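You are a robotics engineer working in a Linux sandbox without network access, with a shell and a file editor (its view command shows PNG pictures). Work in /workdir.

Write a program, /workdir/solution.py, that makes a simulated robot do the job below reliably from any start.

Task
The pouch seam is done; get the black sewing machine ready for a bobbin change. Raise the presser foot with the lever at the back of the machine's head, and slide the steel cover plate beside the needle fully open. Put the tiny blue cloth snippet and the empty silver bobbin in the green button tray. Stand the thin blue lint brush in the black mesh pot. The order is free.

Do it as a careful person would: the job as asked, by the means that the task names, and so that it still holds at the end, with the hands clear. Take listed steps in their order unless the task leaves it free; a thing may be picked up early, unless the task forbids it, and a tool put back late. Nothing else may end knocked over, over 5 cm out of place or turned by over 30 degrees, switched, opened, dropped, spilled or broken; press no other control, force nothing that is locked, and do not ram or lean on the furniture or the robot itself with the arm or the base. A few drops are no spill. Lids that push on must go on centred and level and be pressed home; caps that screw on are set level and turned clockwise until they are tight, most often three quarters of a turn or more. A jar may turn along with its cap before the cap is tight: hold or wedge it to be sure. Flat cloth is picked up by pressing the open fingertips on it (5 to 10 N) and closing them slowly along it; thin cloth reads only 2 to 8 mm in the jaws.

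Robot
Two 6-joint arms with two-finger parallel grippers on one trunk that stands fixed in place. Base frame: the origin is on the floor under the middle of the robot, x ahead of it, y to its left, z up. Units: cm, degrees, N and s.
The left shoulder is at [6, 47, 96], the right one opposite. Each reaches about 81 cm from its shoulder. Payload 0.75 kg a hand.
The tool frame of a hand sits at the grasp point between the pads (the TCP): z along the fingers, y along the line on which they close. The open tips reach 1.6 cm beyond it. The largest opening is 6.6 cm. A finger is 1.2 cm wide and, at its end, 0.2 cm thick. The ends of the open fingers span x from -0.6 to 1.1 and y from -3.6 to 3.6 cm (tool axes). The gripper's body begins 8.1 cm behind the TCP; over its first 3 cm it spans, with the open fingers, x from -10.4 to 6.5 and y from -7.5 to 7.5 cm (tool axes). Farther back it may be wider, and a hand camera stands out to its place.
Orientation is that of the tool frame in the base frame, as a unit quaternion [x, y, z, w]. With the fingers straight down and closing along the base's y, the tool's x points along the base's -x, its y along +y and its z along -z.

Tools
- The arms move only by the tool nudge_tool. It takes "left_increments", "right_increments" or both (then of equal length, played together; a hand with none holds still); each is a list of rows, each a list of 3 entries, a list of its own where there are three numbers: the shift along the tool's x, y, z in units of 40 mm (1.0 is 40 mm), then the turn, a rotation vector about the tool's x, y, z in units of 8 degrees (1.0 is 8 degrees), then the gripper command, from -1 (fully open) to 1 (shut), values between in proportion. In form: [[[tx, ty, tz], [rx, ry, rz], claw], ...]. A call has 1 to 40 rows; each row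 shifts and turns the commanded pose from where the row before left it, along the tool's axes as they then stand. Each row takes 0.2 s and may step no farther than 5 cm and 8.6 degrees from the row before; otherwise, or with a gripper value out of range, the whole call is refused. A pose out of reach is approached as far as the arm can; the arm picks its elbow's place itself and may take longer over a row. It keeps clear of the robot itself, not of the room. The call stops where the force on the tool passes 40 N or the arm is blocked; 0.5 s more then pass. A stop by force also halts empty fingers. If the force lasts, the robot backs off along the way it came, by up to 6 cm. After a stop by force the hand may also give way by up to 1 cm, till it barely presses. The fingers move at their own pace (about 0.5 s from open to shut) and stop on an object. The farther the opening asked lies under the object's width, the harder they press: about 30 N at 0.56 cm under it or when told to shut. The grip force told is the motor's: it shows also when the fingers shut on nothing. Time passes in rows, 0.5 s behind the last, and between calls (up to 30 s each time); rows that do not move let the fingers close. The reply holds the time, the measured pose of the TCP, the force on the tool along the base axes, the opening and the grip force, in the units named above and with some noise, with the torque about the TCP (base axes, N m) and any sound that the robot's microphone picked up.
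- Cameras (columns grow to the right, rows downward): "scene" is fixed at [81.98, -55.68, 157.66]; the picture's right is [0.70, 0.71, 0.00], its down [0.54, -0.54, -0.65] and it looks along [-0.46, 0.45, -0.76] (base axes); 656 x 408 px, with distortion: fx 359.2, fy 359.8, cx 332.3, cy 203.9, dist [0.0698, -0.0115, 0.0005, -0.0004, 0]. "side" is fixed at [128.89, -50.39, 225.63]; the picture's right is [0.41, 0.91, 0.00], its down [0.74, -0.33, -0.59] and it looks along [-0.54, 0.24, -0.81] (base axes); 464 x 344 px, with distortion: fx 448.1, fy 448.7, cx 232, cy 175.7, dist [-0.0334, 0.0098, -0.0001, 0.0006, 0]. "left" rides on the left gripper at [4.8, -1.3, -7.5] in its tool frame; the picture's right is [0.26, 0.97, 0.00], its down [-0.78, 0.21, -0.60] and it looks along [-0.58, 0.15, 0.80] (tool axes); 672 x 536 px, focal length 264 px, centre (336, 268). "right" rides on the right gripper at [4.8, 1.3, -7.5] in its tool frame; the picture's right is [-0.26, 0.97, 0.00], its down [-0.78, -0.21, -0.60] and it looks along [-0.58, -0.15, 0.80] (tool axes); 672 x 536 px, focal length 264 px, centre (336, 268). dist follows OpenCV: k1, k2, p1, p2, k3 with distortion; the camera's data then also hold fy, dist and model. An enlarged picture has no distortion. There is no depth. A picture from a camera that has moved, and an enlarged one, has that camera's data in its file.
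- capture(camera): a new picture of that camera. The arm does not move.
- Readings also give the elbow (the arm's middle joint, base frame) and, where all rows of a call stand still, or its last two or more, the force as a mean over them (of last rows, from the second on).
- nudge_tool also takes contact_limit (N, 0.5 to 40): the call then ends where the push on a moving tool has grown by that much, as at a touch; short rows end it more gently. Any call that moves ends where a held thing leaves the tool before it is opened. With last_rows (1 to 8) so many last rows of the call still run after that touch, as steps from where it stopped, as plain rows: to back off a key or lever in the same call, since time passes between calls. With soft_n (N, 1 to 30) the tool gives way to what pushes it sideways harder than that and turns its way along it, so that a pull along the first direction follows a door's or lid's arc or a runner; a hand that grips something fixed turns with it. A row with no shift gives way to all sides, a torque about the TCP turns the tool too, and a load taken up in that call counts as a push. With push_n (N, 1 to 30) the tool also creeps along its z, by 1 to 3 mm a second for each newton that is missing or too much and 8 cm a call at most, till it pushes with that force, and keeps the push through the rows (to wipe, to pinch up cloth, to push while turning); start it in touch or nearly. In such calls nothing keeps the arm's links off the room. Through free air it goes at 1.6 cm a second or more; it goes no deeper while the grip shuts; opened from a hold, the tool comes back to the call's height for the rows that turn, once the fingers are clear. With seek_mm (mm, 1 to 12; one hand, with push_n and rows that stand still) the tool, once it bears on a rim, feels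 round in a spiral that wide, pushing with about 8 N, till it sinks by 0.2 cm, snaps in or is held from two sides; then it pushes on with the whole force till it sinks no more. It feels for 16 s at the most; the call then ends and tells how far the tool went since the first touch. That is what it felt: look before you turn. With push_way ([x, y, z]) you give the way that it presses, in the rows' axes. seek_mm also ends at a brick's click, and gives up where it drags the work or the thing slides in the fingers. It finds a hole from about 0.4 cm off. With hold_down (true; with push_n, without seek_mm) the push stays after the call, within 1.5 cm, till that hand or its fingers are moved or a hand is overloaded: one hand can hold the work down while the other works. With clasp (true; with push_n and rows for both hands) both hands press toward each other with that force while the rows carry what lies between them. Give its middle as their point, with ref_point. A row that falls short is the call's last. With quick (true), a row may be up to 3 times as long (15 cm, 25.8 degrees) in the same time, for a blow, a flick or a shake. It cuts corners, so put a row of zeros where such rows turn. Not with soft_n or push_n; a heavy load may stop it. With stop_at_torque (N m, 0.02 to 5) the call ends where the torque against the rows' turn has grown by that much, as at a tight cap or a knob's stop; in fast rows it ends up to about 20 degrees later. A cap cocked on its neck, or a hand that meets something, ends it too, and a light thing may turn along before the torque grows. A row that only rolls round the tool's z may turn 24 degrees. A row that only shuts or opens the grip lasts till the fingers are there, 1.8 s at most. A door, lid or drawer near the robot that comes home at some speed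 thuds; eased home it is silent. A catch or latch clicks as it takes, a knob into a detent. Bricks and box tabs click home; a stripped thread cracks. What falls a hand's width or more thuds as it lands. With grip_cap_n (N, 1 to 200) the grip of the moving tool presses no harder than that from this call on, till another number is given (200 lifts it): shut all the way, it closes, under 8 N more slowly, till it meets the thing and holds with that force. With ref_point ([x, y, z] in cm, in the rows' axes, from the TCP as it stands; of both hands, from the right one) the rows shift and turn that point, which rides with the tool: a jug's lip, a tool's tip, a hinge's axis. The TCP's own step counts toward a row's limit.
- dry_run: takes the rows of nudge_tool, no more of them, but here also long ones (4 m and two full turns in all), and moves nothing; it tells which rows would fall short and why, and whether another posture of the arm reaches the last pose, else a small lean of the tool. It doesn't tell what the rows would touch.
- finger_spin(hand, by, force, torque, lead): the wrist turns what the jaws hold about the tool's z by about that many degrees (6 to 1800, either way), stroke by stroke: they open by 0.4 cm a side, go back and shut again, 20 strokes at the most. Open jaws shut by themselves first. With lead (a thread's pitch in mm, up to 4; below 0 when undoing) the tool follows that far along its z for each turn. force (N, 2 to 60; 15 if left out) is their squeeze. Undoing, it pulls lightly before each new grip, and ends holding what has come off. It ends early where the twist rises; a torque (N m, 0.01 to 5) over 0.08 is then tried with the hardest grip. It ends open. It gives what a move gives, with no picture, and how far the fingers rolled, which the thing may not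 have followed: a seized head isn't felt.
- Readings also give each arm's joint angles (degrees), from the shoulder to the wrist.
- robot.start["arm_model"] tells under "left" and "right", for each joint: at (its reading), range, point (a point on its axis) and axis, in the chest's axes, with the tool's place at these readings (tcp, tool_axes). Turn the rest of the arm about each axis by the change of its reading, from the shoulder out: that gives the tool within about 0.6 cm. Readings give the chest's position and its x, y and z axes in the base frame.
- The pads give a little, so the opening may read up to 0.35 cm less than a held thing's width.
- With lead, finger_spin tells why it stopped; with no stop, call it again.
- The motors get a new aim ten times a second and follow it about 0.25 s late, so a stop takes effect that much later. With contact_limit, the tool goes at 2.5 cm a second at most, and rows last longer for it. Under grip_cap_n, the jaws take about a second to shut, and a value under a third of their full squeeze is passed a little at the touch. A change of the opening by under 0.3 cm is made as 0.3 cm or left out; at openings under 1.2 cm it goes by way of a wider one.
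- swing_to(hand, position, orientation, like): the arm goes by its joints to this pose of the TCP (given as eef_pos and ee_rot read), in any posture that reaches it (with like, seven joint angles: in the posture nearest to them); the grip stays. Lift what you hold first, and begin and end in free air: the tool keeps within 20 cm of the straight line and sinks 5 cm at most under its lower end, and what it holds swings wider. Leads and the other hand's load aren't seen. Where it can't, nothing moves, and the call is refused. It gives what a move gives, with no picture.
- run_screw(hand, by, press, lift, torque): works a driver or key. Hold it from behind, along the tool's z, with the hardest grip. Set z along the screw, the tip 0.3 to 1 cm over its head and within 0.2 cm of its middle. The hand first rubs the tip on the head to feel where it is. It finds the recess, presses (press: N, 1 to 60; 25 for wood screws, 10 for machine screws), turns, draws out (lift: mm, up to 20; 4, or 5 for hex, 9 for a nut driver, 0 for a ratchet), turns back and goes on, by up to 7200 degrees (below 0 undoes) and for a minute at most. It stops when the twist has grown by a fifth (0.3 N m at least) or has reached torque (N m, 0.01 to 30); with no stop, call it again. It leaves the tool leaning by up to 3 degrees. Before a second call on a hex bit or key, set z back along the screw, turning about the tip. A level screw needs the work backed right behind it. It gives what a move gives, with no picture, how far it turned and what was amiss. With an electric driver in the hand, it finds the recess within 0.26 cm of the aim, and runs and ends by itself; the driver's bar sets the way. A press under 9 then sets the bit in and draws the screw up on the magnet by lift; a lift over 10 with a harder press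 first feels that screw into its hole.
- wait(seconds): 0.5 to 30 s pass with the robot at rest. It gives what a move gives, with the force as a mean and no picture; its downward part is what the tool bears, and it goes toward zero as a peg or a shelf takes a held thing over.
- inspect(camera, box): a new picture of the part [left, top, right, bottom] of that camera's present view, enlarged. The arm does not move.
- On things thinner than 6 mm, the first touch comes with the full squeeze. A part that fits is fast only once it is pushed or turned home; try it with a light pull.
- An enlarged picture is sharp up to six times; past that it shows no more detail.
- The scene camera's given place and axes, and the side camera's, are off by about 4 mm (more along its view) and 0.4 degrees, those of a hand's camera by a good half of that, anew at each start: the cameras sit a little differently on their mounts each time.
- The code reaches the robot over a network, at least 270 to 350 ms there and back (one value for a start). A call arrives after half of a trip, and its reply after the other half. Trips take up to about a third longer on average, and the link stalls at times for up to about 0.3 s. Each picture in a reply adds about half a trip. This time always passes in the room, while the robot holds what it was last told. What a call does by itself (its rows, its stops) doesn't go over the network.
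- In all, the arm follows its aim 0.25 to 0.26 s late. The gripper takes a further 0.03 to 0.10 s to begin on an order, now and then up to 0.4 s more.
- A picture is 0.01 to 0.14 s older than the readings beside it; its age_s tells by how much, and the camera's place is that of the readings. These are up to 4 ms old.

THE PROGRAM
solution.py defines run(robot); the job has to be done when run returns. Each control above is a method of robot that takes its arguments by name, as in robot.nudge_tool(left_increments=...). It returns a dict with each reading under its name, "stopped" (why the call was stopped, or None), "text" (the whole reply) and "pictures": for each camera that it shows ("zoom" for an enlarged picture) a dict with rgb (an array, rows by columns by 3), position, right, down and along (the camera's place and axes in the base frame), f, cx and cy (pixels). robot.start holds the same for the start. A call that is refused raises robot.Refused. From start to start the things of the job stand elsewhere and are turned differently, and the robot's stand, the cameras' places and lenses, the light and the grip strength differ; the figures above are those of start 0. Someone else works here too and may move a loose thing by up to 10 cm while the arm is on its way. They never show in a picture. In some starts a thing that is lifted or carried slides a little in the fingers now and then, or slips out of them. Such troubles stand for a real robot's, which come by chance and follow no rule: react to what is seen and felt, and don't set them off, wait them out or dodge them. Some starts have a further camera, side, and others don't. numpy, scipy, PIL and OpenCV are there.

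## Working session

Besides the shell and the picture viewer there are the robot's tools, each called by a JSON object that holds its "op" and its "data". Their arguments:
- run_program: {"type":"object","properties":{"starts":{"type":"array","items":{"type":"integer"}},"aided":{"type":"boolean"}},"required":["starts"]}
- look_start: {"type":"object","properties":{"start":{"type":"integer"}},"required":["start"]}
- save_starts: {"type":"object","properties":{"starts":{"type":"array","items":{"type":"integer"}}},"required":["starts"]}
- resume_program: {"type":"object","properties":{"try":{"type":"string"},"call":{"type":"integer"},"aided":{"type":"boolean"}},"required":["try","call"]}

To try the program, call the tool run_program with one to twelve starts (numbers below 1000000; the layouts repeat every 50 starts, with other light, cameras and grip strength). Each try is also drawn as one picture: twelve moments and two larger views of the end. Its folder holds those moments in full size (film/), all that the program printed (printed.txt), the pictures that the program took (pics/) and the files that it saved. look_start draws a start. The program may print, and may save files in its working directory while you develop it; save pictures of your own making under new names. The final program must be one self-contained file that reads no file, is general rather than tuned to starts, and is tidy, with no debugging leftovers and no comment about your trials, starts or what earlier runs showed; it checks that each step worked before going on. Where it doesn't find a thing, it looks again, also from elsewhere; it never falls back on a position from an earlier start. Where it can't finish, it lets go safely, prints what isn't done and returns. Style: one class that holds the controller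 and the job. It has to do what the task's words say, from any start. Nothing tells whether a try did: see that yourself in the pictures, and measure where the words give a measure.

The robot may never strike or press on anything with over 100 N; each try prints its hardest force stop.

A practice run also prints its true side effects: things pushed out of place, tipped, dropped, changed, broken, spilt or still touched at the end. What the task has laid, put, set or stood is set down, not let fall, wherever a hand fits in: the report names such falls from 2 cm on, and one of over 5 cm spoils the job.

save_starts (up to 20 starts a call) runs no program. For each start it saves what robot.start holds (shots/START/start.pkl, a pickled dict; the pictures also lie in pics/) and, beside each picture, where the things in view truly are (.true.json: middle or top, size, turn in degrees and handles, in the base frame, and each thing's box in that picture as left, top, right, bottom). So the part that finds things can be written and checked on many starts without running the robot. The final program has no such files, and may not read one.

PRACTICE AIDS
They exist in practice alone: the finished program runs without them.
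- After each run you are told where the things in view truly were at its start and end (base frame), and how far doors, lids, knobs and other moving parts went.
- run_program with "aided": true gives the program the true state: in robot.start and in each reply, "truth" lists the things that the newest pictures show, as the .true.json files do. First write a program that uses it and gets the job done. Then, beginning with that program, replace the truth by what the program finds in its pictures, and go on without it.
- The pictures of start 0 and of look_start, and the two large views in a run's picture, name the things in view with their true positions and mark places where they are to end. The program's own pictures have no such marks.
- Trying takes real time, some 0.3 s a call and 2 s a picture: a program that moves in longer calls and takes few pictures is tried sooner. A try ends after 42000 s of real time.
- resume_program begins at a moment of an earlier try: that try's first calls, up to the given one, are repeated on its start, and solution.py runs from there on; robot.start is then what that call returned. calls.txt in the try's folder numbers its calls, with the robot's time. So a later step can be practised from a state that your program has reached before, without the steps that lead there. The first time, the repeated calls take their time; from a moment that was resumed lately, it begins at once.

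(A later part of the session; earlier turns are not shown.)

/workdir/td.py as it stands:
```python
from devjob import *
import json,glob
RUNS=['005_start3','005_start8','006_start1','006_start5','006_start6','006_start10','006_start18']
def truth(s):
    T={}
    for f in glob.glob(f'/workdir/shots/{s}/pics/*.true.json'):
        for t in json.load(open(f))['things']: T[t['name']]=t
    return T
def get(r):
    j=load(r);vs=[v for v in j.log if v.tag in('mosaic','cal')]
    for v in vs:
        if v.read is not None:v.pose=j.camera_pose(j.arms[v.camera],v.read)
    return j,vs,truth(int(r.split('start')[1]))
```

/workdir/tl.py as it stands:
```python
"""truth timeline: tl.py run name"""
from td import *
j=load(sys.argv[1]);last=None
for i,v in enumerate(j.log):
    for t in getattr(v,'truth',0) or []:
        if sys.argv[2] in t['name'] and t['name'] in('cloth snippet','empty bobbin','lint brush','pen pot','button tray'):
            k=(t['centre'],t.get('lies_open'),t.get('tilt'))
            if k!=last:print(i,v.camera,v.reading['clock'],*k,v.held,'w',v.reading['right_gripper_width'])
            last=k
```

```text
truly, at the end (base frame, cm): presser foot lever middle [38.0, 20.3, 88.2], turned to 80.0 degrees (shut 0.0, open 80.0); slide plate middle [45.0, 10.5, 75.9], slid to 5.16 (shut 0.0, open 5.2); cloth snippet middle [63.5, -7.0, 76.7], its own corners [[63.7, -7.2, 76.2], [62.9, -6.8, 76.3], [62.6, -6.8, 77.1], [64.0, -7.6, 77.2]], 50% lying open; button tray middle [61.4, -7.9, 77.1], turned -19.0 degrees; empty bobbin middle [60.2, -8.5, 77.1], turned -43.0 degrees; lint brush middle [50.0, -21.5, 83.3], turned 96.0 degrees; pen pot middle [50.5, -23.7, 80.7], turned -76.0 degrees; hand crank middle [45.0, 59.8, 95.6], turned to -0.0 degrees (shut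 0.0, open 360.0); pink bobbin middle [39.0, -28.4, 76.4], turned 90.0 degrees; bobbin winder lever middle [41.8, 46.2, 95.4], turned to 0.0 degrees (shut 0.0, open 50.0)
truly, parts that move: presser foot lever turns from 0 (shut) to 80 (open) degrees: -0 at the start, -0 to 80 on the way, 80 at the end; slide plate slides from 0 (shut) to 52 (open) mm: 0 at the start, 0 to 52 on the way, 51.6 at the end; foot pressure screw turns from -180 (shut) to 180 (open) degrees: 0 at the start, 0 to 0 on the way, 0 at the end; thread take-up lever slides from -35 (shut) to 12 (open) mm: -0 at the start, -0 to -0 on the way, -0 at the end; thread tension dial turns from -120 (shut) to 120 (open) degrees: 0 at the start, 0 to 0 on the way, 0 at the end; needle bar slides from -3 (shut) to 29 (open) mm: 7.7 at the start, 7.7 to 7.7 on the way, 7.7 at the end; presser foot slides from 0 (shut) to 10 (open) mm: -0 at the start, -0 to 8.3 on the way, 8.3 at the end; table leaf turns from 0 (shut) to 119 (open) degrees: -0 at the start, -0 to -0 on the way, -0 at the end
All done.

start 219: the program ran to its end; ended at 411 s after 190 calls; force stops 0; side effects: none; picture: runs/031_start219/film.png
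truly, at the start (base frame, cm): presser foot lever middle [34.9, 20.3, 83.9], turned to -0.0 degrees (shut 0.0, open 80.0); slide plate middle [40.0, 15.6, 75.9], slid to 0.0 (shut 0.0, open 5.2); cloth snippet middle [37.2, -2.8, 76.0], its own corners [[37.8, -3.7, 75.8], [37.5, -1.6, 75.8], [36.7, -1.5, 76.0], [36.8, -4.0, 76.2]], 100% lying open; button tray middle [51.7, 1.0, 77.2], turned -144.0 degrees; empty bobbin middle [59.7, -21.0, 76.4], turned -105.0 degrees; lint brush middle [48.1, -18.6, 76.2], turned 157.0 degrees; pen pot middle [46.2, -32.6, 80.7], turned 111.0 degrees; foot pressure screw middle [38.2, 20.4, 95.6], turned to 0.0 degrees (shut -180.0, open 180.0); thread take-up lever middle [40.0, 18.7, 92.0], slid to -0.0 (shut -3.5, open 1.2); thread tension dial middle [38.1, 17.8, 86.1], turned to 0.0 degrees (shut -120.0, open 120.0); needle bar middle [39.6, 20.1, 86.5], slid to 0.77 (shut -0.3, open 2.9); presser foot middle [38.4, 20.0, 81.6], slid to -0.0 (shut 0.0, open 1.0); table leaf middle [42.9, -15.1, 74.9], turned to -0.0 degrees (shut 0.0, open 119.0); navy thread spool middle [40.0, 41.8, 96.8], turned 90.0 degrees; pink bobbin middle [34.0, -32.6, 76.4], turned 90.0 degrees; button middle [50.7, -2.8, 76.4], turned 147.0 degrees
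truly, at the end (base frame, cm): presser foot lever middle [33.0, 20.3, 88.2], turned to 80.0 degrees (shut 0.0, open 80.0); slide plate middle [40.0, 10.4, 75.9], slid to 5.2 (shut 0.0, open 5.2); cloth snippet middle [51.7, 1.9, 76.9], its own corners [[52.1, 2.2, 76.8], [51.5, 2.6, 76.7], [50.8, 2.2, 76.6], [52.0, 1.1, 76.7]], 81% lying open; button tray middle [51.7, 1.0, 77.2], turned -144.0 degrees; empty bobbin middle [54.2, 1.3, 77.2], turned -65.0 degrees; lint brush middle [46.7, -32.0, 83.7], turned -154.0 degrees; pen pot middle [46.2, -32.6, 80.7], turned 111.0 degrees; hand crank middle [40.0, 59.8, 95.6], turned to -0.0 degrees (shut 0.0, open 360.0); pink bobbin middle [34.0, -32.6, 76.4], turned 90.0 degrees; pink thread spool middle [29.5, 83.0, 77.9], turned 90.0 degrees; bobbin winder lever middle [36.8, 46.2, 95.4], turned to 0.0 degrees (shut 0.0, open 50.0); hand wheel middle [40.0, 51.9, 90.3], turned to -0.0 degrees (shut 0.0, open 360.0); black thread spool middle [27.9, 92.4, 77.9], turned 90.0 degrees; winder spindle middle [41.2, 45.8, 95.0], turned to 0.0 degrees (shut 0.0, open 360.0); navy thread spool middle [40.0, 41.8, 96.8], turned 90.0 degrees
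truly, parts that move: presser foot lever turns from 0 (shut) to 80 (open) degrees: -0 at the start, -0 to 80 on the way, 80 at the end; slide plate slides from 0 (shut) to 52 (open) mm: 0 at the start, 0 to 52 on the way, 52 at the end; foot pressure screw turns from -180 (shut) to 180 (open) degrees: 0 at the start, 0 to 0 on the way, 0 at the end; thread take-up lever slides from -35 (shut) to 12 (open) mm: -0 at the start, -0 to -0 on the way, -0 at the end; thread tension dial turns from -120 (shut) to 120 (open) degrees: 0 at the start, 0 to 0 on the way, 0 at the end; needle bar slides from -3 (shut) to 29 (open) mm: 7.7 at the start, 7.7 to 7.7 on the way, 7.7 at the end; presser foot slides from 0 (shut) to 10 (open) mm: -0 at the start, -0 to 8.3 on the way, 8.3 at the end; table leaf turns from 0 (shut) to 119 (open) degrees: -0 at the start, -0 to -0 on the way, -0 at the end
All done.

start 208: the program ran to its end; ended at 542 s after 255 calls; force stops 0; side effects: none; picture: runs/031_start208/film.png
truly, at the start (base frame, cm): presser foot lever middle [39.9, 15.3, 83.9], turned to -0.0 degrees (shut 0.0, open 80.0); slide plate middle [45.0, 10.6, 75.9], slid to 0.0 (shut 0.0, open 5.2); cloth snippet middle [42.3, -7.8, 76.0], its own corners [[42.8, -8.7, 75.8], [42.5, -6.6, 75.8], [41.7, -6.5, 76.0], [41.8, -9.0, 76.2]], 100% lying open; button tray middle [59.7, -8.9, 77.1], turned -7.0 degrees; empty bobbin middle [56.1, -19.2, 76.4], turned 4.0 degrees; lint brush middle [58.9, -24.3, 76.2], turned -10.0 degrees; pen pot middle [54.5, -34.1, 80.7], turned 131.0 degrees; foot pressure screw middle [43.2, 15.4, 95.6], turned to 0.0 degrees (shut -180.0, open 180.0); thread take-up lever middle [45.0, 13.7, 92.0], slid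 to -0.0 (shut -3.5, open 1.2); thread tension dial middle [43.1, 12.8, 86.1], turned to 0.0 degrees (shut -120.0, open 120.0); needle bar middle [44.6, 15.1, 86.5], slid to 0.77 (shut -0.3, open 2.9); presser foot middle [43.4, 15.0, 81.6], slid to -0.0 (shut 0.0, open 1.0); navy thread spool middle [45.0, 36.8, 96.8], turned 90.0 degrees; bobbin winder lever middle [41.8, 41.2, 95.4], turned to 0.0 degrees (shut 0.0, open 50.0); table leaf middle [47.9, -20.1, 74.9], turned to -0.0 degrees (shut 0.0, open 119.0); winder spindle middle [46.2, 40.8, 95.0], turned to 0.0 degrees (shut 0.0, open 360.0)
truly, at the end (base frame, cm): presser foot lever middle [38.0, 15.3, 88.2], turned to 80.0 degrees (shut 0.0, open 80.0); slide plate middle [45.0, 5.5, 75.9], slid to 5.15 (shut 0.0, open 5.2); cloth snippet middle [59.4, -8.6, 76.7], its own corners [[60.0, -8.2, 77.1], [59.0, -8.1, 76.3], [58.2, -8.3, 76.3], [60.2, -9.3, 76.6]], 88% lying open; button tray middle [59.6, -9.1, 77.1], turned -7.0 degrees; empty bobbin middle [61.6, -7.9, 77.1], turned 83.0 degrees; lint brush middle [55.0, -35.0, 82.6], turned -67.0 degrees; pen pot middle [54.6, -34.1, 80.7], turned 131.0 degrees; pink bobbin middle [39.0, -36.6, 76.4], turned 90.0 degrees; hand crank middle [45.0, 54.8, 95.6], turned to -0.0 degrees (shut 0.0, open 360.0); black thread spool middle [32.9, 87.4, 77.9], turned 90.0 degrees; white thread spool middle [37.2, 84.4, 77.9], turned 90.0 degrees
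truly, parts that move: presser foot lever turns from 0 (shut) to 80 (open) degrees: -0 at the start, -0 to 80 on the way, 80 at the end; slide plate slides from 0 (shut) to 52 (open) mm: 0 at the start, 0 to 52 on the way, 51.5 at the end; foot pressure screw turns from -180 (shut) to 180 (open) degrees: 0 at the start, 0 to 0 on the way, 0 at the end; thread take-up lever slides from -35 (shut) to 12 (open) mm: -0 at the start, -0 to -0 on the way, -0 at the end; thread tension dial turns from -120 (shut) to 120 (open) degrees: 0 at the start, 0 to 0 on the way, 0 at the end; needle bar slides from -3 (shut) to 29 (open) mm: 7.7 at the start, 7.7 to 7.7 on the way, 7.7 at the end; presser foot slides from 0 (shut) to 10 (open) mm: -0 at the start, -0 to 8.3 on the way, 8.3 at the end; bobbin winder lever turns from 0 (shut) to 50 (open) degrees: 0 at the start, 0 to 0 on the way, 0 at the end
All done.

start 115: the program ran to its end; ended at 442 s after 209 calls; force stops 0; side effects: none; picture: runs/031_start115/film.png
truly, at the start (base frame, cm): presser foot lever middle [34.9, 20.3, 83.9], turned to -0.0 degrees (shut 0.0, open 80.0); slide plate middle [40.0, 15.6, 75.9], slid to 0.0 (shut 0.0, open 5.2); cloth snippet middle [37.2, -2.8, 76.0], its own corners [[37.8, -3.7, 75.8], [37.5, -1.6, 75.8], [36.7, -1.5, 76.0], [36.8, -4.0, 76.2]], 100% lying open; button tray middle [56.8, -1.1, 77.1], turned 5.0 degrees; empty bobbin middle [47.3, -10.2, 76.4], turned -135.0 degrees; lint brush middle [28.5, -14.2, 76.2], turned -78.0 degrees; pen pot middle [45.4, -26.9, 80.7], turned 93.0 degrees; foot pressure screw middle [38.2, 20.4, 95.6], turned to 0.0 degrees (shut -180.0, open 180.0); thread take-up lever middle [40.0, 18.7, 92.0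], slid to -0.0 (shut -3.5, open 1.2); thread tension dial middle [38.1, 17.8, 86.1], turned to 0.0 degrees (shut -120.0, open 120.0); needle bar middle [39.6, 20.1, 86.5], slid to 0.77 (shut -0.3, open 2.9); table leaf middle [42.9, -15.1, 74.9], turned to -0.0 degrees (shut 0.0, open 119.0); presser foot middle [38.4, 20.0, 81.6], slid to -0.0 (shut 0.0, open 1.0); pink bobbin middle [26.4, -25.0, 76.4], turned 90.0 degrees; button middle [53.9, -4.2, 76.4], turned 0.0 degrees; button middle [53.7, -1.9, 76.4], turned 111.0 degrees
truly, at the end (base frame, cm): presser foot lever middle [33.0, 20.3, 88.2], turned to 80.0 degrees (shut 0.0, open 80.0); slide plate middle [40.0, 10.4, 75.9], slid to 5.2 (shut 0.0, open 5.2); cloth snippet middle [57.9, 0.0, 76.9], its own corners [[58.2, 0.3, 77.1], [58.0, 0.6, 76.8], [57.3, 0.3, 76.3], [58.0, -0.3, 76.3]], 54% lying open; button tray middle [56.8, -1.1, 77.1], turned 5.0 degrees; empty bobbin middle [55.6, -1.4, 77.2], turned -112.0 degrees; lint brush middle [44.9, -26.6, 83.7], turned 118.0 degrees; pen pot middle [45.4, -26.9, 80.7], turned 93.0 degrees; hand crank middle [40.0, 59.8, 95.6], turned to -0.0 degrees (shut 0.0, open 360.0); bobbin winder lever middle [36.8, 46.2, 95.4], turned to 0.0 degrees (shut 0.0, open 50.0); hand wheel middle [40.0, 51.9, 90.3], turned to -0.0 degrees (shut 0.0, open 360.0); pink bobbin middle [26.4, -25.0, 76.4], turned 90.0 degrees; winder spindle middle [41.2, 45.8, 95.0], turned to 0.0 degrees (shut 0.0, open 360.0); navy thread spool middle [40.0, 41.8, 96.8], turned 90.0 degrees
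truly, parts that move: presser foot lever turns from 0 (shut) to 80 (open) degrees: -0 at the start, -0 to 80 on the way, 80 at the end; slide plate slides from 0 (shut) to 52 (open) mm: 0 at the start, 0 to 52 on the way, 52 at the end; foot pressure screw turns from -180 (shut) to 180 (open) degrees: 0 at the start, 0 to 0 on the way, 0 at the end; thread take-up lever slides from -35 (shut) to 12 (open) mm: -0 at the start, -0 to -0 on the way, -0 at the end; thread tension dial turns from -120 (shut) to 120 (open) degrees: 0 at the start, 0 to 0 on the way, 0 at the end; needle bar slides from -3 (shut) to 29 (open) mm: 7.7 at the start, 7.7 to 7.7 on the way, 7.7 at the end; table leaf turns from 0 (shut) to 119 (open) degrees: -0 at the start, -0 to -0 on the way, -0 at the end; presser foot slides from 0 (shut) to 10 (open) mm: -0 at the start, -0 to 8.3 on the way, 8.3 at the end
All done.

start 116: the program ran to its end; ended at 408 s after 205 calls; force stops 0; side effects: none; picture: runs/031_start116/film.png
truly, at the start (base frame, cm): presser foot lever middle [34.9, 25.3, 83.9], turned to -0.0 degrees (shut 0.0, open 80.0); slide plate middle [40.0, 20.6, 75.9], slid to 0.0 (shut 0.0, open 5.2); cloth snippet middle [37.2, 2.1, 76.0], its own corners [[37.8, 1.3, 75.8], [37.5, 3.4, 75.8], [36.7, 3.5, 76.0], [36.8, 1.0, 76.2]], 100% lying open; button tray middle [50.0, 7.3, 77.2], turned -87.0 degrees; empty bobbin middle [56.2, -18.6, 76.4], turned -31.0 degrees; lint brush middle [48.8, -9.7, 76.2], turned -80.0 degrees; pen pot middle [43.1, -27.2, 80.7], turned -161.0 degrees; foot pressure screw middle [38.2, 25.4, 95.6], turned to 0.0 degrees (shut -180.0, open 180.0); thread take-up lever middle [40.0, 23.7, 92.0], slid to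 -0.0 (shut -3.5, open 1.2); navy thread spool middle [40.0, 46.8, 96.8], turned 90.0 degrees; needle bar middle [39.6, 25.1, 86.5], slid to 0.77 (shut -0.3, open 2.9); thread tension dial middle [38.1, 22.8, 86.1], turned to 0.0 degrees (shut -120.0, open 120.0); bobbin winder lever middle [36.9, 51.2, 95.4], turned to 0.0 degrees (shut 0.0, open 50.0); presser foot middle [38.4, 25.0, 81.6], slid to -0.0 (shut 0.0, open 1.0); stitch length lever middle [45.2, 50.6, 82.9], turned to 22.0 degrees (shut 30.0, open -28.0); hand wheel middle [40.0, 56.9, 90.3], turned to -0.0 degrees (shut 0.0, open 360.0)
truly, at the end (base frame, cm): presser foot lever middle [33.0, 25.3, 88.2], turned to 80.0 degrees (shut 0.0, open 80.0); slide plate middle [40.0, 15.4, 75.9], slid to 5.2 (shut 0.0, open 5.2); cloth snippet middle [50.0, 7.6, 77.0], its own corners [[50.4, 7.9, 76.9], [49.8, 8.2, 76.7], [49.0, 7.8, 76.7], [50.4, 6.8, 76.6]], 81% lying open; button tray middle [50.0, 7.3, 77.2], turned -87.0 degrees; empty bobbin middle [50.7, 9.6, 77.3], turned -64.0 degrees; lint brush middle [43.3, -27.2, 83.7], turned 118.0 degrees; pen pot middle [43.1, -27.2, 80.7], turned -161.0 degrees; hand crank middle [40.0, 64.8, 95.6], turned to -0.0 degrees (shut 0.0, open 360.0); bobbin winder lever middle [36.9, 51.2, 95.4], turned to 0.0 degrees (shut 0.0, open 50.0); hand wheel middle [40.0, 56.9, 90.3], turned to -0.0 degrees (shut 0.0, open 360.0); winder spindle middle [41.2, 50.8, 95.0], turned to 0.0 degrees (shut 0.0, open 360.0); navy thread spool middle [40.0, 46.8, 96.8], turned 90.0 degrees; pink thread spool middle [29.5, 88.0, 77.9], turned 90.0 degrees; pink bobbin middle [34.0, -27.5, 76.4], turned 90.0 degrees
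truly, parts that move: presser foot lever turns from 0 (shut) to 80 (open) degrees: -0 at the start, -0 to 80 on the way, 80 at the end; slide plate slides from 0 (shut) to 52 (open) mm: 0 at the start, 0 to 52 on the way, 52 at the end; foot pressure screw turns from -180 (shut) to 180 (open) degrees: 0 at the start, 0 to 0 on the way, 0 at the end; thread take-up lever slides from -35 (shut) to 12 (open) mm: -0 at the start, -0 to -0 on the way, -0 at the end; needle bar slides from -3 (shut) to 29 (open) mm: 7.7 at the start, 7.7 to 7.7 on the way, 7.7 at the end; thread tension dial turns from -120 (shut) to 120 (open) degrees: 0 at the start, 0 to 0 on the way, 0 at the end; bobbin winder lever turns from 0 (shut) to 50 (open) degrees: 0 at the start, 0 to 0 on the way, 0 at the end; presser foot slides from 0 (shut) to 10 (open) mm: -0 at the start, -0 to 8.3 on the way, 8.3 at the end
All done.

start 101: the program ran to its end; ended at 411 s after 205 calls; force stops 0; side effects: none; picture: runs/031_start101/film.png
truly, at the start (base frame, cm): presser foot lever middle [34.9, 20.3, 83.9], turned to -0.0 degrees (shut 0.0, open 80.0); slide plate middle [40.0, 15.6, 75.9], slid to 0.0 (shut 0.0, open 5.2); cloth snippet middle [37.2, -2.9, 76.0], its own corners [[37.8, -3.7, 75.8], [37.5, -1.6, 75.8], [36.7, -1.5, 76.0], [36.8, -4.0, 76.2]], 100% lying open; button tray middle [53.8, -1.6, 77.1], turned 140.0 degrees; empty bobbin middle [40.2, -9.1, 76.4], turned 68.0 degrees; lint brush middle [39.9, -15.8, 76.2], turned -24.0 degrees; pen pot middle [37.3, -31.5, 80.7], turned -118.0 degrees; foot pressure screw middle [38.2, 20.4, 95.6], turned to 0.0 degrees (shut -180.0, open 180.0); thread take-up lever middle [40.0, 18.7, 92.0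], slid to -0.0 (shut -3.5, open 1.2); thread tension dial middle [38.1, 17.8, 86.1], turned to 0.0 degrees (shut -120.0, open 120.0); needle bar middle [39.6, 20.1, 86.5], slid to 0.77 (shut -0.3, open 2.9); table leaf middle [42.9, -15.1, 74.9], turned to -0.0 degrees (shut 0.0, open 119.0); pink bobbin middle [27.1, -25.0, 76.4], turned 90.0 degrees; presser foot middle [38.4, 20.0, 81.6], slid to -0.0 (shut 0.0, open 1.0); button middle [49.8, -1.6, 76.4], turned 71.0 degrees; button middle [52.8, -3.4, 76.4], turned 34.0 degrees
truly, at the end (base frame, cm): presser foot lever middle [33.0, 20.3, 88.2], turned to 80.0 degrees (shut 0.0, open 80.0); slide plate middle [40.0, 10.4, 75.9], slid to 5.2 (shut 0.0, open 5.2); cloth snippet middle [54.1, -1.7, 76.9], its own corners [[54.4, -1.1, 76.7], [53.9, -1.5, 76.6], [53.8, -2.3, 76.4], [54.9, -2.2, 76.9]], 70% lying open; button tray middle [53.8, -1.6, 77.1], turned 140.0 degrees; empty bobbin middle [55.4, -0.1, 77.2], turned -8.0 degrees; lint brush middle [37.5, -31.4, 83.7], turned -56.0 degrees; pen pot middle [37.3, -31.5, 80.7], turned -118.0 degrees; hand crank middle [40.0, 59.8, 95.6], turned to -0.0 degrees (shut 0.0, open 360.0); bobbin winder lever middle [36.9, 46.2, 95.4], turned to 0.0 degrees (shut 0.0, open 50.0); pink thread spool middle [29.5, 83.0, 77.9], turned 90.0 degrees; hand wheel middle [40.0, 51.9, 90.3], turned to -0.0 degrees (shut 0.0, open 360.0); pink bobbin middle [27.1, -25.0, 76.4], turned 90.0 degrees; winder spindle middle [41.2, 45.8, 95.0], turned to 0.0 degrees (shut 0.0, open 360.0); black thread spool middle [27.9, 92.4, 77.9], turned 90.0 degrees; white thread spool middle [32.2, 89.4, 77.9], turned 90.0 degrees; navy thread spool middle [40.0, 41.8, 96.8], turned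 90.0 degrees
truly, parts that move: presser foot lever turns from 0 (shut) to 80 (open) degrees: -0 at the start, -0 to 80 on the way, 80 at the end; slide plate slides from 0 (shut) to 52 (open) mm: 0 at the start, 0 to 52 on the way, 52 at the end; foot pressure screw turns from -180 (shut) to 180 (open) degrees: 0 at the start, 0 to 0 on the way, 0 at the end; thread take-up lever slides from -35 (shut) to 12 (open) mm: -0 at the start, -0 to -0 on the way, -0 at the end; thread tension dial turns from -120 (shut) to 120 (open) degrees: 0 at the start, 0 to 0 on the way, 0 at the end; needle bar slides from -3 (shut) to 29 (open) mm: 7.7 at the start, 7.7 to 7.7 on the way, 7.7 at the end; table leaf turns from 0 (shut) to 119 (open) degrees: -0 at the start, -0 to -0 on the way, -0 at the end; presser foot slides from 0 (shut) to 10 (open) mm: -0 at the start, -0 to 8.3 on the way, 8.3 at the end
All done.

start 268: the program ran to its end; ended at 469 s after 228 calls; force stops 0; side effects: none; picture: runs/031_start268/film.png
truly, at the start (base frame, cm): presser foot lever middle [39.9, 20.3, 83.9], turned to -0.0 degrees (shut 0.0, open 80.0); slide plate middle [45.0, 15.6, 75.9], slid to 0.0 (shut 0.0, open 5.2); cloth snippet middle [42.2, -2.9, 76.0], its own corners [[42.8, -3.7, 75.8], [42.5, -1.6, 75.8], [41.7, -1.5, 76.0], [41.8, -4.0, 76.2]], 100% lying open; button tray middle [61.4, -7.9, 77.1], turned -19.0 degrees; empty bobbin middle [59.2, -16.8, 76.4], turned -17.0 degrees; lint brush middle [37.3, -11.7, 76.2], turned 36.0 degrees; pen pot middle [56.7, -25.7, 80.7], turned -79.0 degrees; foot pressure screw middle [43.2, 20.4, 95.6], turned to 0.0 degrees (shut -180.0, open 180.0); thread take-up lever middle [45.0,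 18.7, 92.0], slid to -0.0 (shut -3.5, open 1.2); thread tension dial middle [43.1, 17.8, 86.1], turned to 0.0 degrees (shut -120.0, open 120.0); needle bar middle [44.6, 20.1, 86.5], slid to 0.77 (shut -0.3, open 2.9); navy thread spool middle [45.0, 41.8, 96.8], turned 90.0 degrees; presser foot middle [43.4, 20.0, 81.6], slid to -0.0 (shut 0.0, open 1.0); bobbin winder lever middle [41.9, 46.2, 95.4], turned to 0.0 degrees (shut 0.0, open 50.0); winder spindle middle [46.2, 45.8, 95.0], turned to 0.0 degrees (shut 0.0, open 360.0); pink bobbin middle [39.0, -28.4, 76.4], turned 90.0 degrees
truly, at the end (base frame, cm): presser foot lever middle [38.0, 20.3, 88.2], turned to 80.0 degrees (shut 0.0, open 80.0); slide plate middle [45.0, 10.4, 75.9], slid to 5.2 (shut 0.0, open 5.2); cloth snippet middle [62.9, -7.3, 76.9], its own corners [[63.1, -7.0, 77.2], [62.7, -6.7, 76.8], [62.3, -7.2, 76.2], [63.1, -7.5, 76.2]], 50% lying open; button tray middle [61.4, -7.9, 77.1], turned -19.0 degrees; empty bobbin middle [60.1, -7.8, 77.1], turned 58.0 degrees; lint brush middle [57.5, -25.1, 82.6], turned 89.0 degrees; pen pot middle [57.2, -26.2, 80.7], turned -78.0 degrees; hand crank middle [45.0, 59.8, 95.6], turned to -0.0 degrees (shut 0.0, open 360.0); pink thread spool middle [34.5, 83.0, 77.9], turned 90.0 degrees; bobbin winder lever middle [41.9, 46.2, 95.4], turned to 0.0 degrees (shut 0.0, open 50.0); pink bobbin middle [39.0, -28.4, 76.4], turned 90.0 degrees; hand wheel middle [45.0, 51.9, 90.3], turned to -0.0 degrees (shut 0.0, open 360.0); black thread spool middle [32.9, 92.4, 77.9], turned 90.0 degrees
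truly, parts that move: presser foot lever turns from 0 (shut) to 80 (open) degrees: -0 at the start, -0 to 80 on the way, 80 at the end; slide plate slides from 0 (shut) to 52 (open) mm: 0 at the start, 0 to 52 on the way, 52 at the end; foot pressure screw turns from -180 (shut) to 180 (open) degrees: 0 at the start, 0 to 0 on the way, 0 at the end; thread take-up lever slides from -35 (shut) to 12 (open) mm: -0 at the start, -0 to -0 on the way, -0 at the end; thread tension dial turns from -120 (shut) to 120 (open) degrees: 0 at the start, 0 to 0 on the way, 0 at the end; needle bar slides from -3 (shut) to 29 (open) mm: 7.7 at the start, 7.7 to 7.7 on the way, 7.7 at the end; presser foot slides from 0 (shut) to 10 (open) mm: -0 at the start, -0 to 8.3 on the way, 8.3 at the end; bobbin winder lever turns from 0 (shut) to 50 (open) degrees: 0 at the start, 0 to 0 on the way, 0 at the end
All done.

start 203: the program ran to its end; ended at 1104 s after 517 calls; force stops 0; side effects: none; picture: runs/031_start203/film.png
truly, at the start (base frame, cm): presser foot lever middle [34.9, 25.3, 83.9], turned to -0.0 degrees (shut 0.0, open 80.0); slide plate middle [40.0, 20.6, 75.9], slid to 0.0 (shut 0.0, open 5.2); cloth snippet middle [37.2, 2.2, 76.0], its own corners [[37.8, 1.3, 75.8], [37.5, 3.4, 75.8], [36.7, 3.5, 76.0], [36.8, 1.0, 76.2]], 100% lying open; button tray middle [44.3, 0.8, 77.1], turned 179.0 degrees; empty bobbin middle [58.3, -16.8, 76.4], turned -66.0 degrees; lint brush middle [39.8, -12.2, 76.2], turned 167.0 degrees; pen pot middle [43.0, -23.3, 80.7], turned -52.0 degrees; foot pressure screw middle [38.2, 25.4, 95.6], turned to 0.0 degrees (shut -180.0, open 180.0); thread take-up lever middle [40.0, 23.7, 92.0], slid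 to -0.0 (shut -3.5, open 1.2); thread tension dial middle [38.1, 22.8, 86.1], turned to 0.0 degrees (shut -120.0, open 120.0); needle bar middle [39.6, 25.1, 86.5], slid to 0.77 (shut -0.3, open 2.9); presser foot middle [38.4, 25.0, 81.6], slid to -0.0 (shut 0.0, open 1.0); navy thread spool middle [40.0, 46.8, 96.8], turned 90.0 degrees; pink bobbin middle [28.2, -20.0, 76.4], turned 90.0 degrees; button middle [41.2, -1.7, 76.4], turned 110.0 degrees; button middle [42.7, 1.3, 76.4], turned -1.0 degrees
truly, at the end (base frame, cm): presser foot lever middle [33.0, 25.3, 88.2], turned to 80.0 degrees (shut 0.0, open 80.0); slide plate middle [40.0, 15.4, 75.9], slid to 5.2 (shut 0.0, open 5.2); cloth snippet middle [47.6, 3.3, 76.7], its own corners [[47.2, 3.3, 77.2], [47.5, 3.1, 77.1], [47.2, 2.8, 76.3], [47.1, 3.9, 76.2]], 43% lying open; button tray middle [45.1, 1.4, 77.1], turned 180.0 degrees; empty bobbin middle [45.2, 3.5, 77.1], turned -9.0 degrees; lint brush middle [39.7, -11.7, 76.2], turned 167.0 degrees; pen pot middle [43.0, -23.3, 80.7], turned -52.0 degrees; hand crank middle [40.0, 64.8, 95.6], turned to -0.0 degrees (shut 0.0, open 360.0); bobbin winder lever middle [36.8, 51.2, 95.4], turned to 0.0 degrees (shut 0.0, open 50.0); hand wheel middle [40.0, 56.9, 90.3], turned to -0.0 degrees (shut 0.0, open 360.0); winder spindle middle [41.2, 50.8, 95.0], turned to 0.0 degrees (shut 0.0, open 360.0); navy thread spool middle [40.0, 46.8, 96.8], turned 90.0 degrees; pink thread spool middle [29.5, 88.0, 77.9], turned 90.0 degrees
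truly, parts that move: presser foot lever turns from 0 (shut) to 80 (open) degrees: -0 at the start, -0 to 80 on the way, 80 at the end; slide plate slides from 0 (shut) to 52 (open) mm: 0 at the start, 0 to 52 on the way, 52 at the end; foot pressure screw turns from -180 (shut) to 180 (open) degrees: 0 at the start, 0 to 0 on the way, 0 at the end; thread take-up lever slides from -35 (shut) to 12 (open) mm: -0 at the start, -0 to -0 on the way, -0 at the end; thread tension dial turns from -120 (shut) to 120 (open) degrees: 0 at the start, 0 to 0 on the way, 0 at the end; needle bar slides from -3 (shut) to 29 (open) mm: 7.7 at the start, 7.7 to 7.7 on the way, 7.7 at the end; presser foot slides from 0 (shut) to 10 (open) mm: -0 at the start, -0 to 8.3 on the way, 8.3 at the end; hand crank turns from 0 (shut) to 360 (open) degrees: -0 at the start, -0 to -0 on the way, -0 at the end
Not done: stand the lint brush in the pot

start 206: the program ran to its end; ended at 462 s after 226 calls; force stops 0; side effects: none; picture: runs/031_start206/film.png
truly, at the start (base frame, cm): presser foot lever middle [34.9, 20.3, 83.9], turned to -0.0 degrees (shut 0.0, open 80.0); slide plate middle [40.0, 15.6, 75.9], slid to 0.0 (shut 0.0, open 5.2); cloth snippet middle [37.2, -2.9, 76.0], its own corners [[37.8, -3.7, 75.8], [37.5, -1.6, 75.8], [36.7, -1.5, 76.0], [36.8, -4.0, 76.2]], 100% lying open; button tray middle [53.9, -0.5, 77.2], turned -57.0 degrees; empty bobbin middle [53.3, -20.1, 76.4], turned -167.0 degrees; lint brush middle [55.3, -9.8, 76.2], turned 1.0 degrees; pen pot middle [55.1, -31.6, 80.7], turned 48.0 degrees; foot pressure screw middle [38.2, 20.4, 95.6], turned to 0.0 degrees (shut -180.0, open 180.0); thread take-up lever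 middle [40.0, 18.7, 92.0], slid to -0.0 (shut -3.5, open 1.2); thread tension dial middle [38.1, 17.8, 86.1], turned to 0.0 degrees (shut -120.0, open 120.0); needle bar middle [39.6, 20.1, 86.5], slid to 0.77 (shut -0.3, open 2.9); presser foot middle [38.4, 20.0, 81.6], slid to -0.0 (shut 0.0, open 1.0); navy thread spool middle [40.0, 41.8, 96.8], turned 90.0 degrees; table leaf middle [42.9, -15.1, 74.9], turned to -0.0 degrees (shut 0.0, open 119.0); pink bobbin middle [34.0, -28.2, 76.4], turned 90.0 degrees; bobbin winder lever middle [36.9, 46.2, 95.4], turned to 0.0 degrees (shut 0.0, open 50.0)
truly, at the end (base frame, cm): presser foot lever middle [33.0, 20.3, 88.2], turned to 80.0 degrees (shut 0.0, open 80.0); slide plate middle [40.0, 10.4, 75.9], slid to 5.2 (shut 0.0, open 5.2); cloth snippet middle [54.2, -0.9, 76.7], its own corners [[54.7, -0.5, 77.2], [53.7, -0.6, 76.3], [53.0, -1.1, 76.4], [55.0, -1.1, 76.3]], 74% lying open; button tray middle [53.9, -0.5, 77.2], turned -57.0 degrees; empty bobbin middle [54.9, 1.6, 77.2], turned -93.0 degrees; lint brush middle [55.1, -31.8, 83.7], turned 31.0 degrees; pen pot middle [55.1, -31.6, 80.7], turned 48.0 degrees; hand crank middle [40.0, 59.8, 95.6], turned to -0.0 degrees (shut 0.0, open 360.0); bobbin winder lever middle [36.9, 46.2, 95.4], turned to 0.0 degrees (shut 0.0, open 50.0); hand wheel middle [40.0, 51.9, 90.3], turned to -0.0 degrees (shut 0.0, open 360.0); pink bobbin middle [34.0, -28.2, 76.4], turned 90.0 degrees; winder spindle middle [41.2, 45.8, 95.0], turned to 0.0 degrees (shut 0.0, open 360.0); white thread spool middle [32.2, 89.4, 77.9], turned 90.0 degrees; navy thread spool middle [40.0, 41.8, 96.8], turned 90.0 degrees
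truly, parts that move: presser foot lever turns from 0 (shut) to 80 (open) degrees: -0 at the start, -0 to 80 on the way, 80 at the end; slide plate slides from 0 (shut) to 52 (open) mm: 0 at the start, 0 to 52 on the way, 52 at the end; foot pressure screw turns from -180 (shut) to 180 (open) degrees: 0 at the start, 0 to 0 on the way, 0 at the end; thread take-up lever slides from -35 (shut) to 12 (open) mm: -0 at the start, -0 to -0 on the way, -0 at the end; thread tension dial turns from -120 (shut) to 120 (open) degrees: 0 at the start, 0 to 0 on the way, 0 at the end; needle bar slides from -3 (shut) to 29 (open) mm: 7.7 at the start, 7.7 to 7.7 on the way, 7.7 at the end; presser foot slides from 0 (shut) to 10 (open) mm: -0 at the start, -0 to 8.3 on the way, 8.3 at the end; table leaf turns from 0 (shut) to 119 (open) degrees: -0 at the start, -0 to -0 on the way, -0 at the end
All done.
```

```bash
cd /workdir
sed -n '/== plate/,$p' runs/031_start218/dbg.txt | cut -c1-200; echo; python tl.py 031_start218 "pen pot"; echo ------; sed -n '/== plate/,$p' runs/031_start203/dbg.txt | cut -c1-170 | head -90
```

```text
== plate True 211.6
grip snippet [-0.34  0.   -0.94] 0.49 2.26 [43.03 -3.14]
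at [43.08 -3.08 77.65] t 248.7 p [43.11 -3.1  77.74] F [2.2, 4.4, 5.6] w 2.14 0.1 q [ 57.  49.  69. -22.  50.  64.] 
press miss [-0.01 -0.    0.  ] t 250.6 p [43.23 -2.94 77.67] F [-0.3, 0.4, 10.3] w 2.14 0.1 q [ 57.  50.  70. -23.  50.  64.] 
shut t 254.9 p [43.27 -2.73 77.66] F [4.8, 7.9, 10.2] w 0.2 13.1 q [ 57.  49.  70. -23.  49.  65.] 
lifted t 258.6 p [43.17 -2.84 80.85] F [3.2, 2.8, -6.2] w 0.19 12.6 q [ 57.  46.  69. -21.  54.  62.] 
spot tray 3.72 1.22 [61.92 -8.38]
over True False t 265.0 p [63.14 -8.02 83.05] F [7.3, 4.5, 5.3] w 0.19 13.4 q [ 31.  56.  52.  25.  37. -42.] 
down t 270.2 p [63.14 -8.14 78.86] F [-1.3, -0.9, -4.8] w 0.19 13.5 q [ 31.  60.  52.  27.  33. -45.] 
excess [ 0.02 -0.17  0.03  0.61 -0.09 -0.53]
eased t 273.8 p [63.25 -8.05 79.1 ] F [-12.2, -7.4, -3.1] w 0.19 12.9 q [ 31.  60.  52.  28.  33. -45.] 
== snippet True 284.9
grip bobbin [-0.56  0.21 -0.8 ] 6.04 0.39 [ 59.8 -17.1]
  STOP stopped in row 4 (right hand): the force on the tool passed its limit at 44 N (the readings are from after the stop); the commanded pose is now the me
grip bobbin [-0.71  0.   -0.71] 5.79 0.29 [ 59.8 -17.1]
  STOP stopped in row 3 (right hand): the force on the tool passed its limit at 41 N (the readings are from after the stop); the commanded pose is now the me
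grip bobbin [-0.41  0.21 -0.89] 5.58 0.58 [ 59.7 -17.1]
grip bobbin [-0.24 -0.37 -0.9 ] 11.36 0.02 [ 59.8 -17.1]
at [ 59.53 -16.75  78.02] t 371.6 p [ 59.57 -16.79  78.12] F [-21.8, -16.5, 6.0] w 3.35 0.1 q [ 38.  58.  54. -28.  58.  16.] 
shut t 372.9 p [ 59.95 -16.65  78.53] F [-8.3, -6.4, 8.2] w 0.0 18.0 q [ 38.  57.  54. -29.  58.  16.] 
excess [-0.1   0.14  0.    0.09 -0.17  0.02]
eased t 374.2 p [ 59.96 -16.65  78.53] F [-8.6, -6.0, 6.8] w 0.0 17.9 q [ 38.  57.  54. -29.  58.  16.] 
grip bobbin [-0.33 -0.21 -0.92] 5.04 1.04 [ 60.8 -17.9]
at [ 60.58 -17.61  77.91] t 399.1 p [ 60.63 -17.62  77.96] F [3.5, 3.2, 5.4] w 3.4 0.0 q [ 35.  56.  56. -23.  53.  27.] 
shut t 400.4 p [ 60.59 -17.59  77.81] F [-2.4, -1.4, 5.9] w 1.84 23.1 q [ 35.  56.  56. -23.  53.  27.] 
lifted t 402.5 p [ 60.53 -17.69  80.48] F [-4.6, -3.3, -8.7] w 1.82 23.0 q [ 35.  54.  55. -22.  57.  26.] 
spot tray 7.21 0.84 [61.96 -8.34]
over True False t 406.2 p [60.22 -9.4  83.64] F [0.7, 0.4, 4.3] w 1.82 22.6 q [36. 51. 56. -2. 42. -0.] 
down t 412.4 p [60.21 -9.32 79.42] F [22.1, 15.4, -8.4] w 1.82 23.0 q [36. 55. 58. -2. 37.  0.] 
excess [ 0.   -0.04  0.04  0.12  0.31 -0.04]
eased t 416.0 p [60.18 -9.27 79.63] F [19.7, 14.0, -6.0] w 1.82 23.0 q [36. 55. 58. -2. 37.  0.] 
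== bobbin True 420.9
grip brush [ 0.17  0.   -0.98] 1.73 3.79 [ 38.02 -11.87]
at [42.1  -8.91 77.56] t 447.7 p [42.09 -8.89 77.45] F [-14.8, -16.4, 3.1] w 2.99 0.0 q [47. 54. 58.  1. 77.  9.] 
shut t 449.0 p [42.17 -8.83 77.49] F [-16.0, -17.4, 2.3] w 1.21 22.8 q [47. 54. 58.  1. 77.  9.] 
  STOP stopped in row 6 (right hand): the held thing left the tool; the commanded pose is now the measured one
lifted t 451.5 p [42.05 -8.97 80.55] F [0.1, -0.3, -0.4] w 0.0 17.8 q [47. 51. 58.  1. 80.  9.] 
excess [0. 0. 0. 0. 0. 0.]
eased t 452.8 p [42.05 -8.97 80.55] F [-0.9, -0.1, 0.5] w 0.0 18.1 q [47. 51. 58.  1. 80.  9.] 
grip brush [ 0.17  0.   -0.98] 2.72 3.79 [ 38.15 -12.02]
at [42.23 -9.05 77.56] t 483.0 p [42.27 -8.94 77.49] F [3.8, 4.3, 5.7] w 2.99 0.1 q [47. 54. 58.  1. 77.  9.] 
shut t 484.3 p [42.25 -8.97 77.45] F [8.1, 8.9, 7.2] w 1.21 22.5 q [47. 54. 58.  1. 77.  9.] 
lifted t 486.4 p [42.22 -9.09 80.22] F [-4.7, -3.7, -8.5] w 1.21 23.1 q [47. 52. 57.  0. 81.  9.] 
spot pot 0.76 1.97 [ 50.9 -24. ]
over True False t 493.9 p [ 50.84 -23.94 100.86] F [6.0, -0.5, 6.0] w 1.21 23.2 q [   6.   31.   81.   68.   88. -113.] 
down t 499.3 p [ 50.83 -23.83  89.01] F [-1.5, -1.1, 6.9] w 1.21 23.9 q [   6.   43.   85.   69.   83. -128.] 
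excess [-0.09  0.03 -0.18 -0.34 -0.01 -0.07]
eased t 502.8 p [ 50.84 -23.81  89.01] F [-1.7, -1.6, 5.8] w 1.21 23.3 q [   6.   43.   85.   69.   83. -128.] 
in pot [np.float64(1.0), np.float64(1.0)] 1.0
== brush True 521.6

0 scene 10.9 [56.7, -25.7, 80.7] None 0 None w 6.6
27 right 292.0 [53.3, -20.2, 80.7] None 0 None w 6.6
28 right 310.2 [53.3, -20.8, 80.7] None 0 None w 6.56
30 right 331.8 [53.2, -21.3, 80.7] None 0 None w 6.56
32 scene 345.9 [51.9, -22.5, 80.7] None 0 None w 3.37
33 right 345.9 [51.8, -22.5, 80.7] None 0 None w 3.37
34 right 354.6 [50.5, -23.7, 80.7] None 0 None w 6.56
------
== plate True 215.4
grip snippet [-0.77  0.   -0.64] 2.13 1.01 [37.34  1.86]
at [36.43  1.94 77.55] t 258.2 p [36.49  1.88 77.48] F [2.8, 11.4, 1.8] w 2.18 0.6 q [ 74.  54.  75. -68.  54. 113.] 
press miss [ 0.38  0.02 -0.  ] t 260.1 p [36.64  1.85 77.39] F [-4.9, -10.4, 13.8] w 2.16 0.0 q [ 74.  54.  75. -70.  54. 114.] 
press miss [-0.28 -0.01  0.  ] t 274.9 p [36.99  2.15 77.43] F [-3.2, -10.8, 12.0] w 2.21 0.7 q [ 73.  55.  74. -70.  54. 113.] 
press miss [-0.99 -0.04  0.  ] t 289.5 p [36.68  2.15 77.61] F [-3.6, -14.2, 5.4] w 2.16 0.0 q [ 74.  54.  74. -70.  54. 115.] 
shut t 293.7 p [36.86  2.65 77.45] F [-3.4, -10.3, 10.2] w 0.0 7.7 q [ 74.  55.  73. -71.  54. 117.] 
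excess [ 0.43 -2.67  0.8  -0.63  0.13 -0.23]
eased t 294.9 p [37.09  2.98 77.38] F [-6.4, -21.5, 24.5] w 0.0 8.3 q [ 74.  56.  72. -72.  54. 116.] 
grip snippet [-0.82  0.   -0.57] 2.91 0.81 [37.1  -1.25]
at [36.06 -1.81 77.49] t 329.9 p [35.96 -1.84 77.52] F [7.5, 13.4, -12.2] w 2.16 0.0 q [  69.   43.  103. -113.   36.  140.] 
press miss [ 0.  0. -0.] t 331.9 p [36.03 -1.56 77.93] F [-2.5, -8.2, 7.1] w 2.16 0.1 q [  69.   43.  103. -115.   37.  142.] 
shut t 341.3 p [36.28 -1.18 77.35] F [-4.9, -9.4, 12.1] w 0.0 18.3 q [  69.   45.  102. -118.   38.  146.] 
excess [-0.12 -0.03  0.64 -1.11 -0.21  1.18]
eased t 342.6 p [36.34 -1.09 77.35] F [-5.2, -13.9, 13.3] w 0.0 18.8 q [  69.   45.  102. -116.   38.  144.] 
grip snippet [-0.09  0.   -1.  ] 7.62 -0.09 [37.99 -2.05]
BLOCKED [38.22 -1.75 77.52] t 378.0 p [38.52 -1.46 79.73] F [-0.2, 0.1, 27.5] w 2.18 0.6 q [56. 50. 62. -5. 63.  7.] 
grip snippet [ 0.34  0.   -0.94] 7.63 -0.09 [37.95 -2.  ]
at [37.56 -2.08 77.48] t 404.9 p [37.66 -2.09 77.6 ] F [3.2, 4.9, 6.3] w 2.23 0.1 q [ 55.  43.  84.   2.  35. 167.] 
press miss [-0. -0.  0.] t 406.9 p [37.76 -1.95 77.32] F [-1.5, -1.1, 11.2] w 2.23 0.1 q [ 55.  43.  84.   2.  34. 167.] 
shut t 411.5 p [37.88 -1.9  77.29] F [-0.5, 0.2, 10.7] w 0.19 8.4 q [ 55.  43.  84.   2.  34. 167.] 
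lifted t 414.8 p [37.55 -2.14 80.36] F [0.1, -1.1, -8.9] w 0.19 8.6 q [ 55.  40.  83.   1.  39. 168.] 
spot tray 1.58 1.43 [44.64  0.93]
over True False t 424.1 p [44.62  0.74 82.77] F [-17.6, -22.0, 1.2] w 0.19 8.1 q [52. 50. 58. -4. 54.  1.] 
down t 429.1 p [44.52  0.91 78.79] F [9.0, 11.6, -3.0] w 0.19 8.5 q [52. 54. 59. -4. 48.  1.] 
excess [-0.02 -0.1   0.58 -0.45  0.02  0.46]
eased t 432.7 p [44.58  0.99 78.8 ] F [12.2, 15.6, -2.5] w 0.19 8.3 q [52. 54. 59. -4. 48.  1.] 
== snippet True 441.7
grip bobbin [-0.5   0.   -0.87] 0.37 2.37 [ 58.2 -17. ]
at [ 57.85 -17.09  77.83] t 460.7 p [ 57.86 -17.    77.88] F [2.6, 3.7, 5.4] w 3.38 0.2 q [ 34.  47.  77. -23.  29.  34.] 
shut t 461.9 p [ 57.86 -17.01  77.84] F [4.9, 4.1, 6.1] w 1.92 25.1 q [ 34.  47.  77. -23.  29.  34.] 
lifted t 463.8 p [ 57.83 -17.11  80.74] F [-3.8, -2.0, -8.5] w 1.92 24.9 q [ 34.  44.  76. -21.  33.  31.] 
spot tray 2.69 1.24 [45.05  0.95]
over True False t 470.0 p [44.9   2.97 82.87] F [4.3, 5.6, 5.6] w 1.92 25.4 q [ 50.  50.  61.  13.  44. -33.] 
down t 473.9 p [45.03  2.78 78.69] F [3.6, 4.9, 4.9] w 1.9 25.0 q [ 50.  54.  62.  15.  39. -35.] 
excess [ 0.04 -0.11 -0.13  0.    0.46 -0.17]
eased t 477.2 p [45.15  2.84 78.62] F [3.5, 5.0, 5.1] w 1.9 25.4 q [ 50.  54.  62.  15.  38. -35.] 
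== bobbin True 482.3
grip brush [-0.34 -0.   -0.94] 0.66 3.38 [ 39.8  -12.47]
at [ 35.34 -11.38  77.72] t 508.4 p [ 35.29 -11.44  77.82] F [-7.5, -9.8, 6.4] w 3.0 0.1 q [ 60.  36.  97. -31.  46.  92.] 
shut t 509.6 p [ 35.34 -11.43  77.79] F [-6.2, -8.6, 4.5] w 1.2 24.5 q [ 60.  36.  97. -31.  46.  92.] 
lifted t 511.4 p [ 35.49 -11.27  80.94] F [1.2, 1.0, -8.9] w 1.2 25.3 q [ 60.  32.  97. -30.  49.  89.] 
spot pot 0.12 1.98 [ 43.  -23.6]
over True None t 521.8 p [ 43.95 -24.93 100.35] F [-1.1, -0.5, 3.8] w 1.2 25.1 q [  9.  32.  80.  58. 105.  62.] 
spot pot 0.12 1.98 [ 43.  -23.5]
over True None t 537.0 p [ 43.74 -24.62 100.23] F [-20.9, -2.3, -0.7] w 1.2 24.9 q [ 10.  32.  79.  58. 105.  61.] 
spot pot 0.12 1.98 [ 43.  -23.5]
over True None t 551.6 p [ 43.78 -24.83 100.2 ] F [-20.7, -3.1, -0.6] w 1.2 25.2 q [  9.  32.  80.  58. 104.  61.] 
spot pot 0.12 1.98 [ 43.  -23.5]
over True None t 567.0 p [ 43.82 -24.72 100.51] F [-20.6, -1.8, -1.2] w 1.2 24.8 q [  9.  32.  80.  58. 104.  62.] 
spot pot 0.12 1.98 [ 43.  -23.5]
over True None t 582.3 p [ 43.8  -24.83 100.38] F [-20.7, -2.5, -1.4] w 1.2 24.9 q [  9.  32.  80.  58. 105.  62.] 
excess [-0.34 -0.88 -0.11  0.83 -0.02 -0.97]
eased t 603.5 p [ 35.18 -11.2   77.9 ] F [4.1, 7.1, -4.3] w 1.2 24.2 q [ 60.  35.  97. -32.  45.  92.] 
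in pot [np.float64(0.0), np.float64(0.0)] 0.0
== brush False 674.4
grip brush [-0.34  0.   -0.94] 0.66 3.38 [ 39.82 -12.16]
at [ 35.36 -10.99  77.72] t 727.6 p [ 35.26 -10.98  77.72] F [2.0, 5.3, 6.4] w 3.0 0.0 q [ 60.  36.  97. -31.  46.  92.] 
shut t 728.9 p [ 35.21 -11.01  77.63] F [4.1, 5.8, 5.3] w 1.2 25.0 q [ 60.  36.  97. -32.  46.  92.] 
lifted t 731.0 p [ 35.44 -10.96  80.46] F [-1.1, -1.9, -9.7] w 1.2 24.9 q [ 60.  33.  95. -29.  50.  89.] 
spot pot 0.12 1.98 [ 43.  -23.5]
over True None t 741.1 p [ 43.96 -24.84 100.53] F [4.9, -0.2, 4.7] w 1.2 24.8 q [  9.  32.  79.  58. 105.  62.] 
spot pot 0.12 1.98 [ 43.  -23.5]
over True None t 756.4 p [ 43.79 -24.74 100.23] F [-20.9, -3.0, -1.7] w 1.2 25.1 q [ 10.  32.  80.  58. 105.  61.] 
spot pot 0.12 1.98 [ 43.  -23.5]
over True None t 771.5 p [ 43.61 -24.93 100.2 ] F [-19.6, -1.9, -0.6] w 1.2 25.2 q [  9.  32.  80.  58. 104.  61.] 
spot pot 0.12 1.98 [ 43.  -23.5]
over True None t 786.7 p [ 43.66 -24.76 100.49] F [-18.9, -2.4, -1.2] w 1.2 24.5 q [  9.  31.  80.  58. 104.  61.] 
spot pot 0.12 1.98 [ 43.  -23.5]
over True None t 801.4 p [ 43.87 -24.69 100.41] F [-20.4, -3.2, -1.1] w 1.2 25.4 q [ 10.  32.  79.  58. 105.  62.] 
excess [-0.11  0.23 -0.27  0.35  0.1  -0.2 ]
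eased t 818.2 p [ 35.26 -11.1   77.92] F [1.1, -1.2, 5.6] w 1.2 25.2 q [ 60.  36.  97. -32.  46.  92.] 
in pot [np.float64(0.0), np.float64(0.0)] 0.0
== brush False 884.3
grip brush [-0.34  0.   -0.94] 0.66 3.38 [ 39.9  -12.14]
at [ 35.47 -11.06  77.72] t 928.5 p [ 35.58 -11.09  77.78] F [0.9, 4.2, 6.3] w 3.0 0.0 q [ 60.  36.  96. -31.  46.  92.] 
shut t 929.8 p [ 35.58 -11.12  77.65] F [-3.3, -2.6, 5.9] w 1.2 25.2 q [ 60.  36.  97. -31.  45.  92.] 
lifted t 931.8 p [ 35.19 -11.34  80.11] F [-1.3, -3.8, -9.5] w 1.2 25.2 q [ 60.  33.  96. -29.  50.  89.] 
spot pot 0.12 1.98 [ 43.  -23.5]
over True None t 942.1 p [ 43.94 -24.61 100.6 ] F [5.8, 1.0, 4.9] w 1.2 25.3 q [ 10.  32.  80.  58. 104.  62.] 
spot pot 0.12 1.98 [ 43.  -23.5]
over True None t 957.1 p [ 43.68 -24.68 100.42] F [-19.6, -2.9, -1.1] w 1.2 24.8 q [ 10.  32.  80.  58. 105.  62.] 
spot pot 0.12 1.98 [ 43.1 -23.4]
over True None t 971.8 p [ 43.71 -24.68 100.29] F [-20.2, -2.2, -1.2] w 1.2 24.9 q [ 10.  32.  80.  58. 104.  61.] 
spot pot 0.12 1.98 [ 43.  -23.5]
over True None t 986.4 p [ 43.81 -24.84 100.47] F [-20.1, -2.0, -1.1] w 1.2 24.7 q [  9.  32.  79.  58. 105.  62.] 
spot pot 0.12 1.98 [ 43.1 -23.4]
over True None t 1001.2 p [ 43.82 -24.7  100.41] F [-20.6, -2.4, -0.6] w 1.2 24.9 q [ 10.  32.  80.  58. 104.  62.] 
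excess [-0.19 -0.03  0.24  0.05 -0.17 -0.13]
eased t 1018.5 p [ 35.42 -10.91  77.9 ] F [-3.7, -8.2, 4.0] w 1.2 25.2 q [ 60.  36.  96. -31.  46.  92.] 
```

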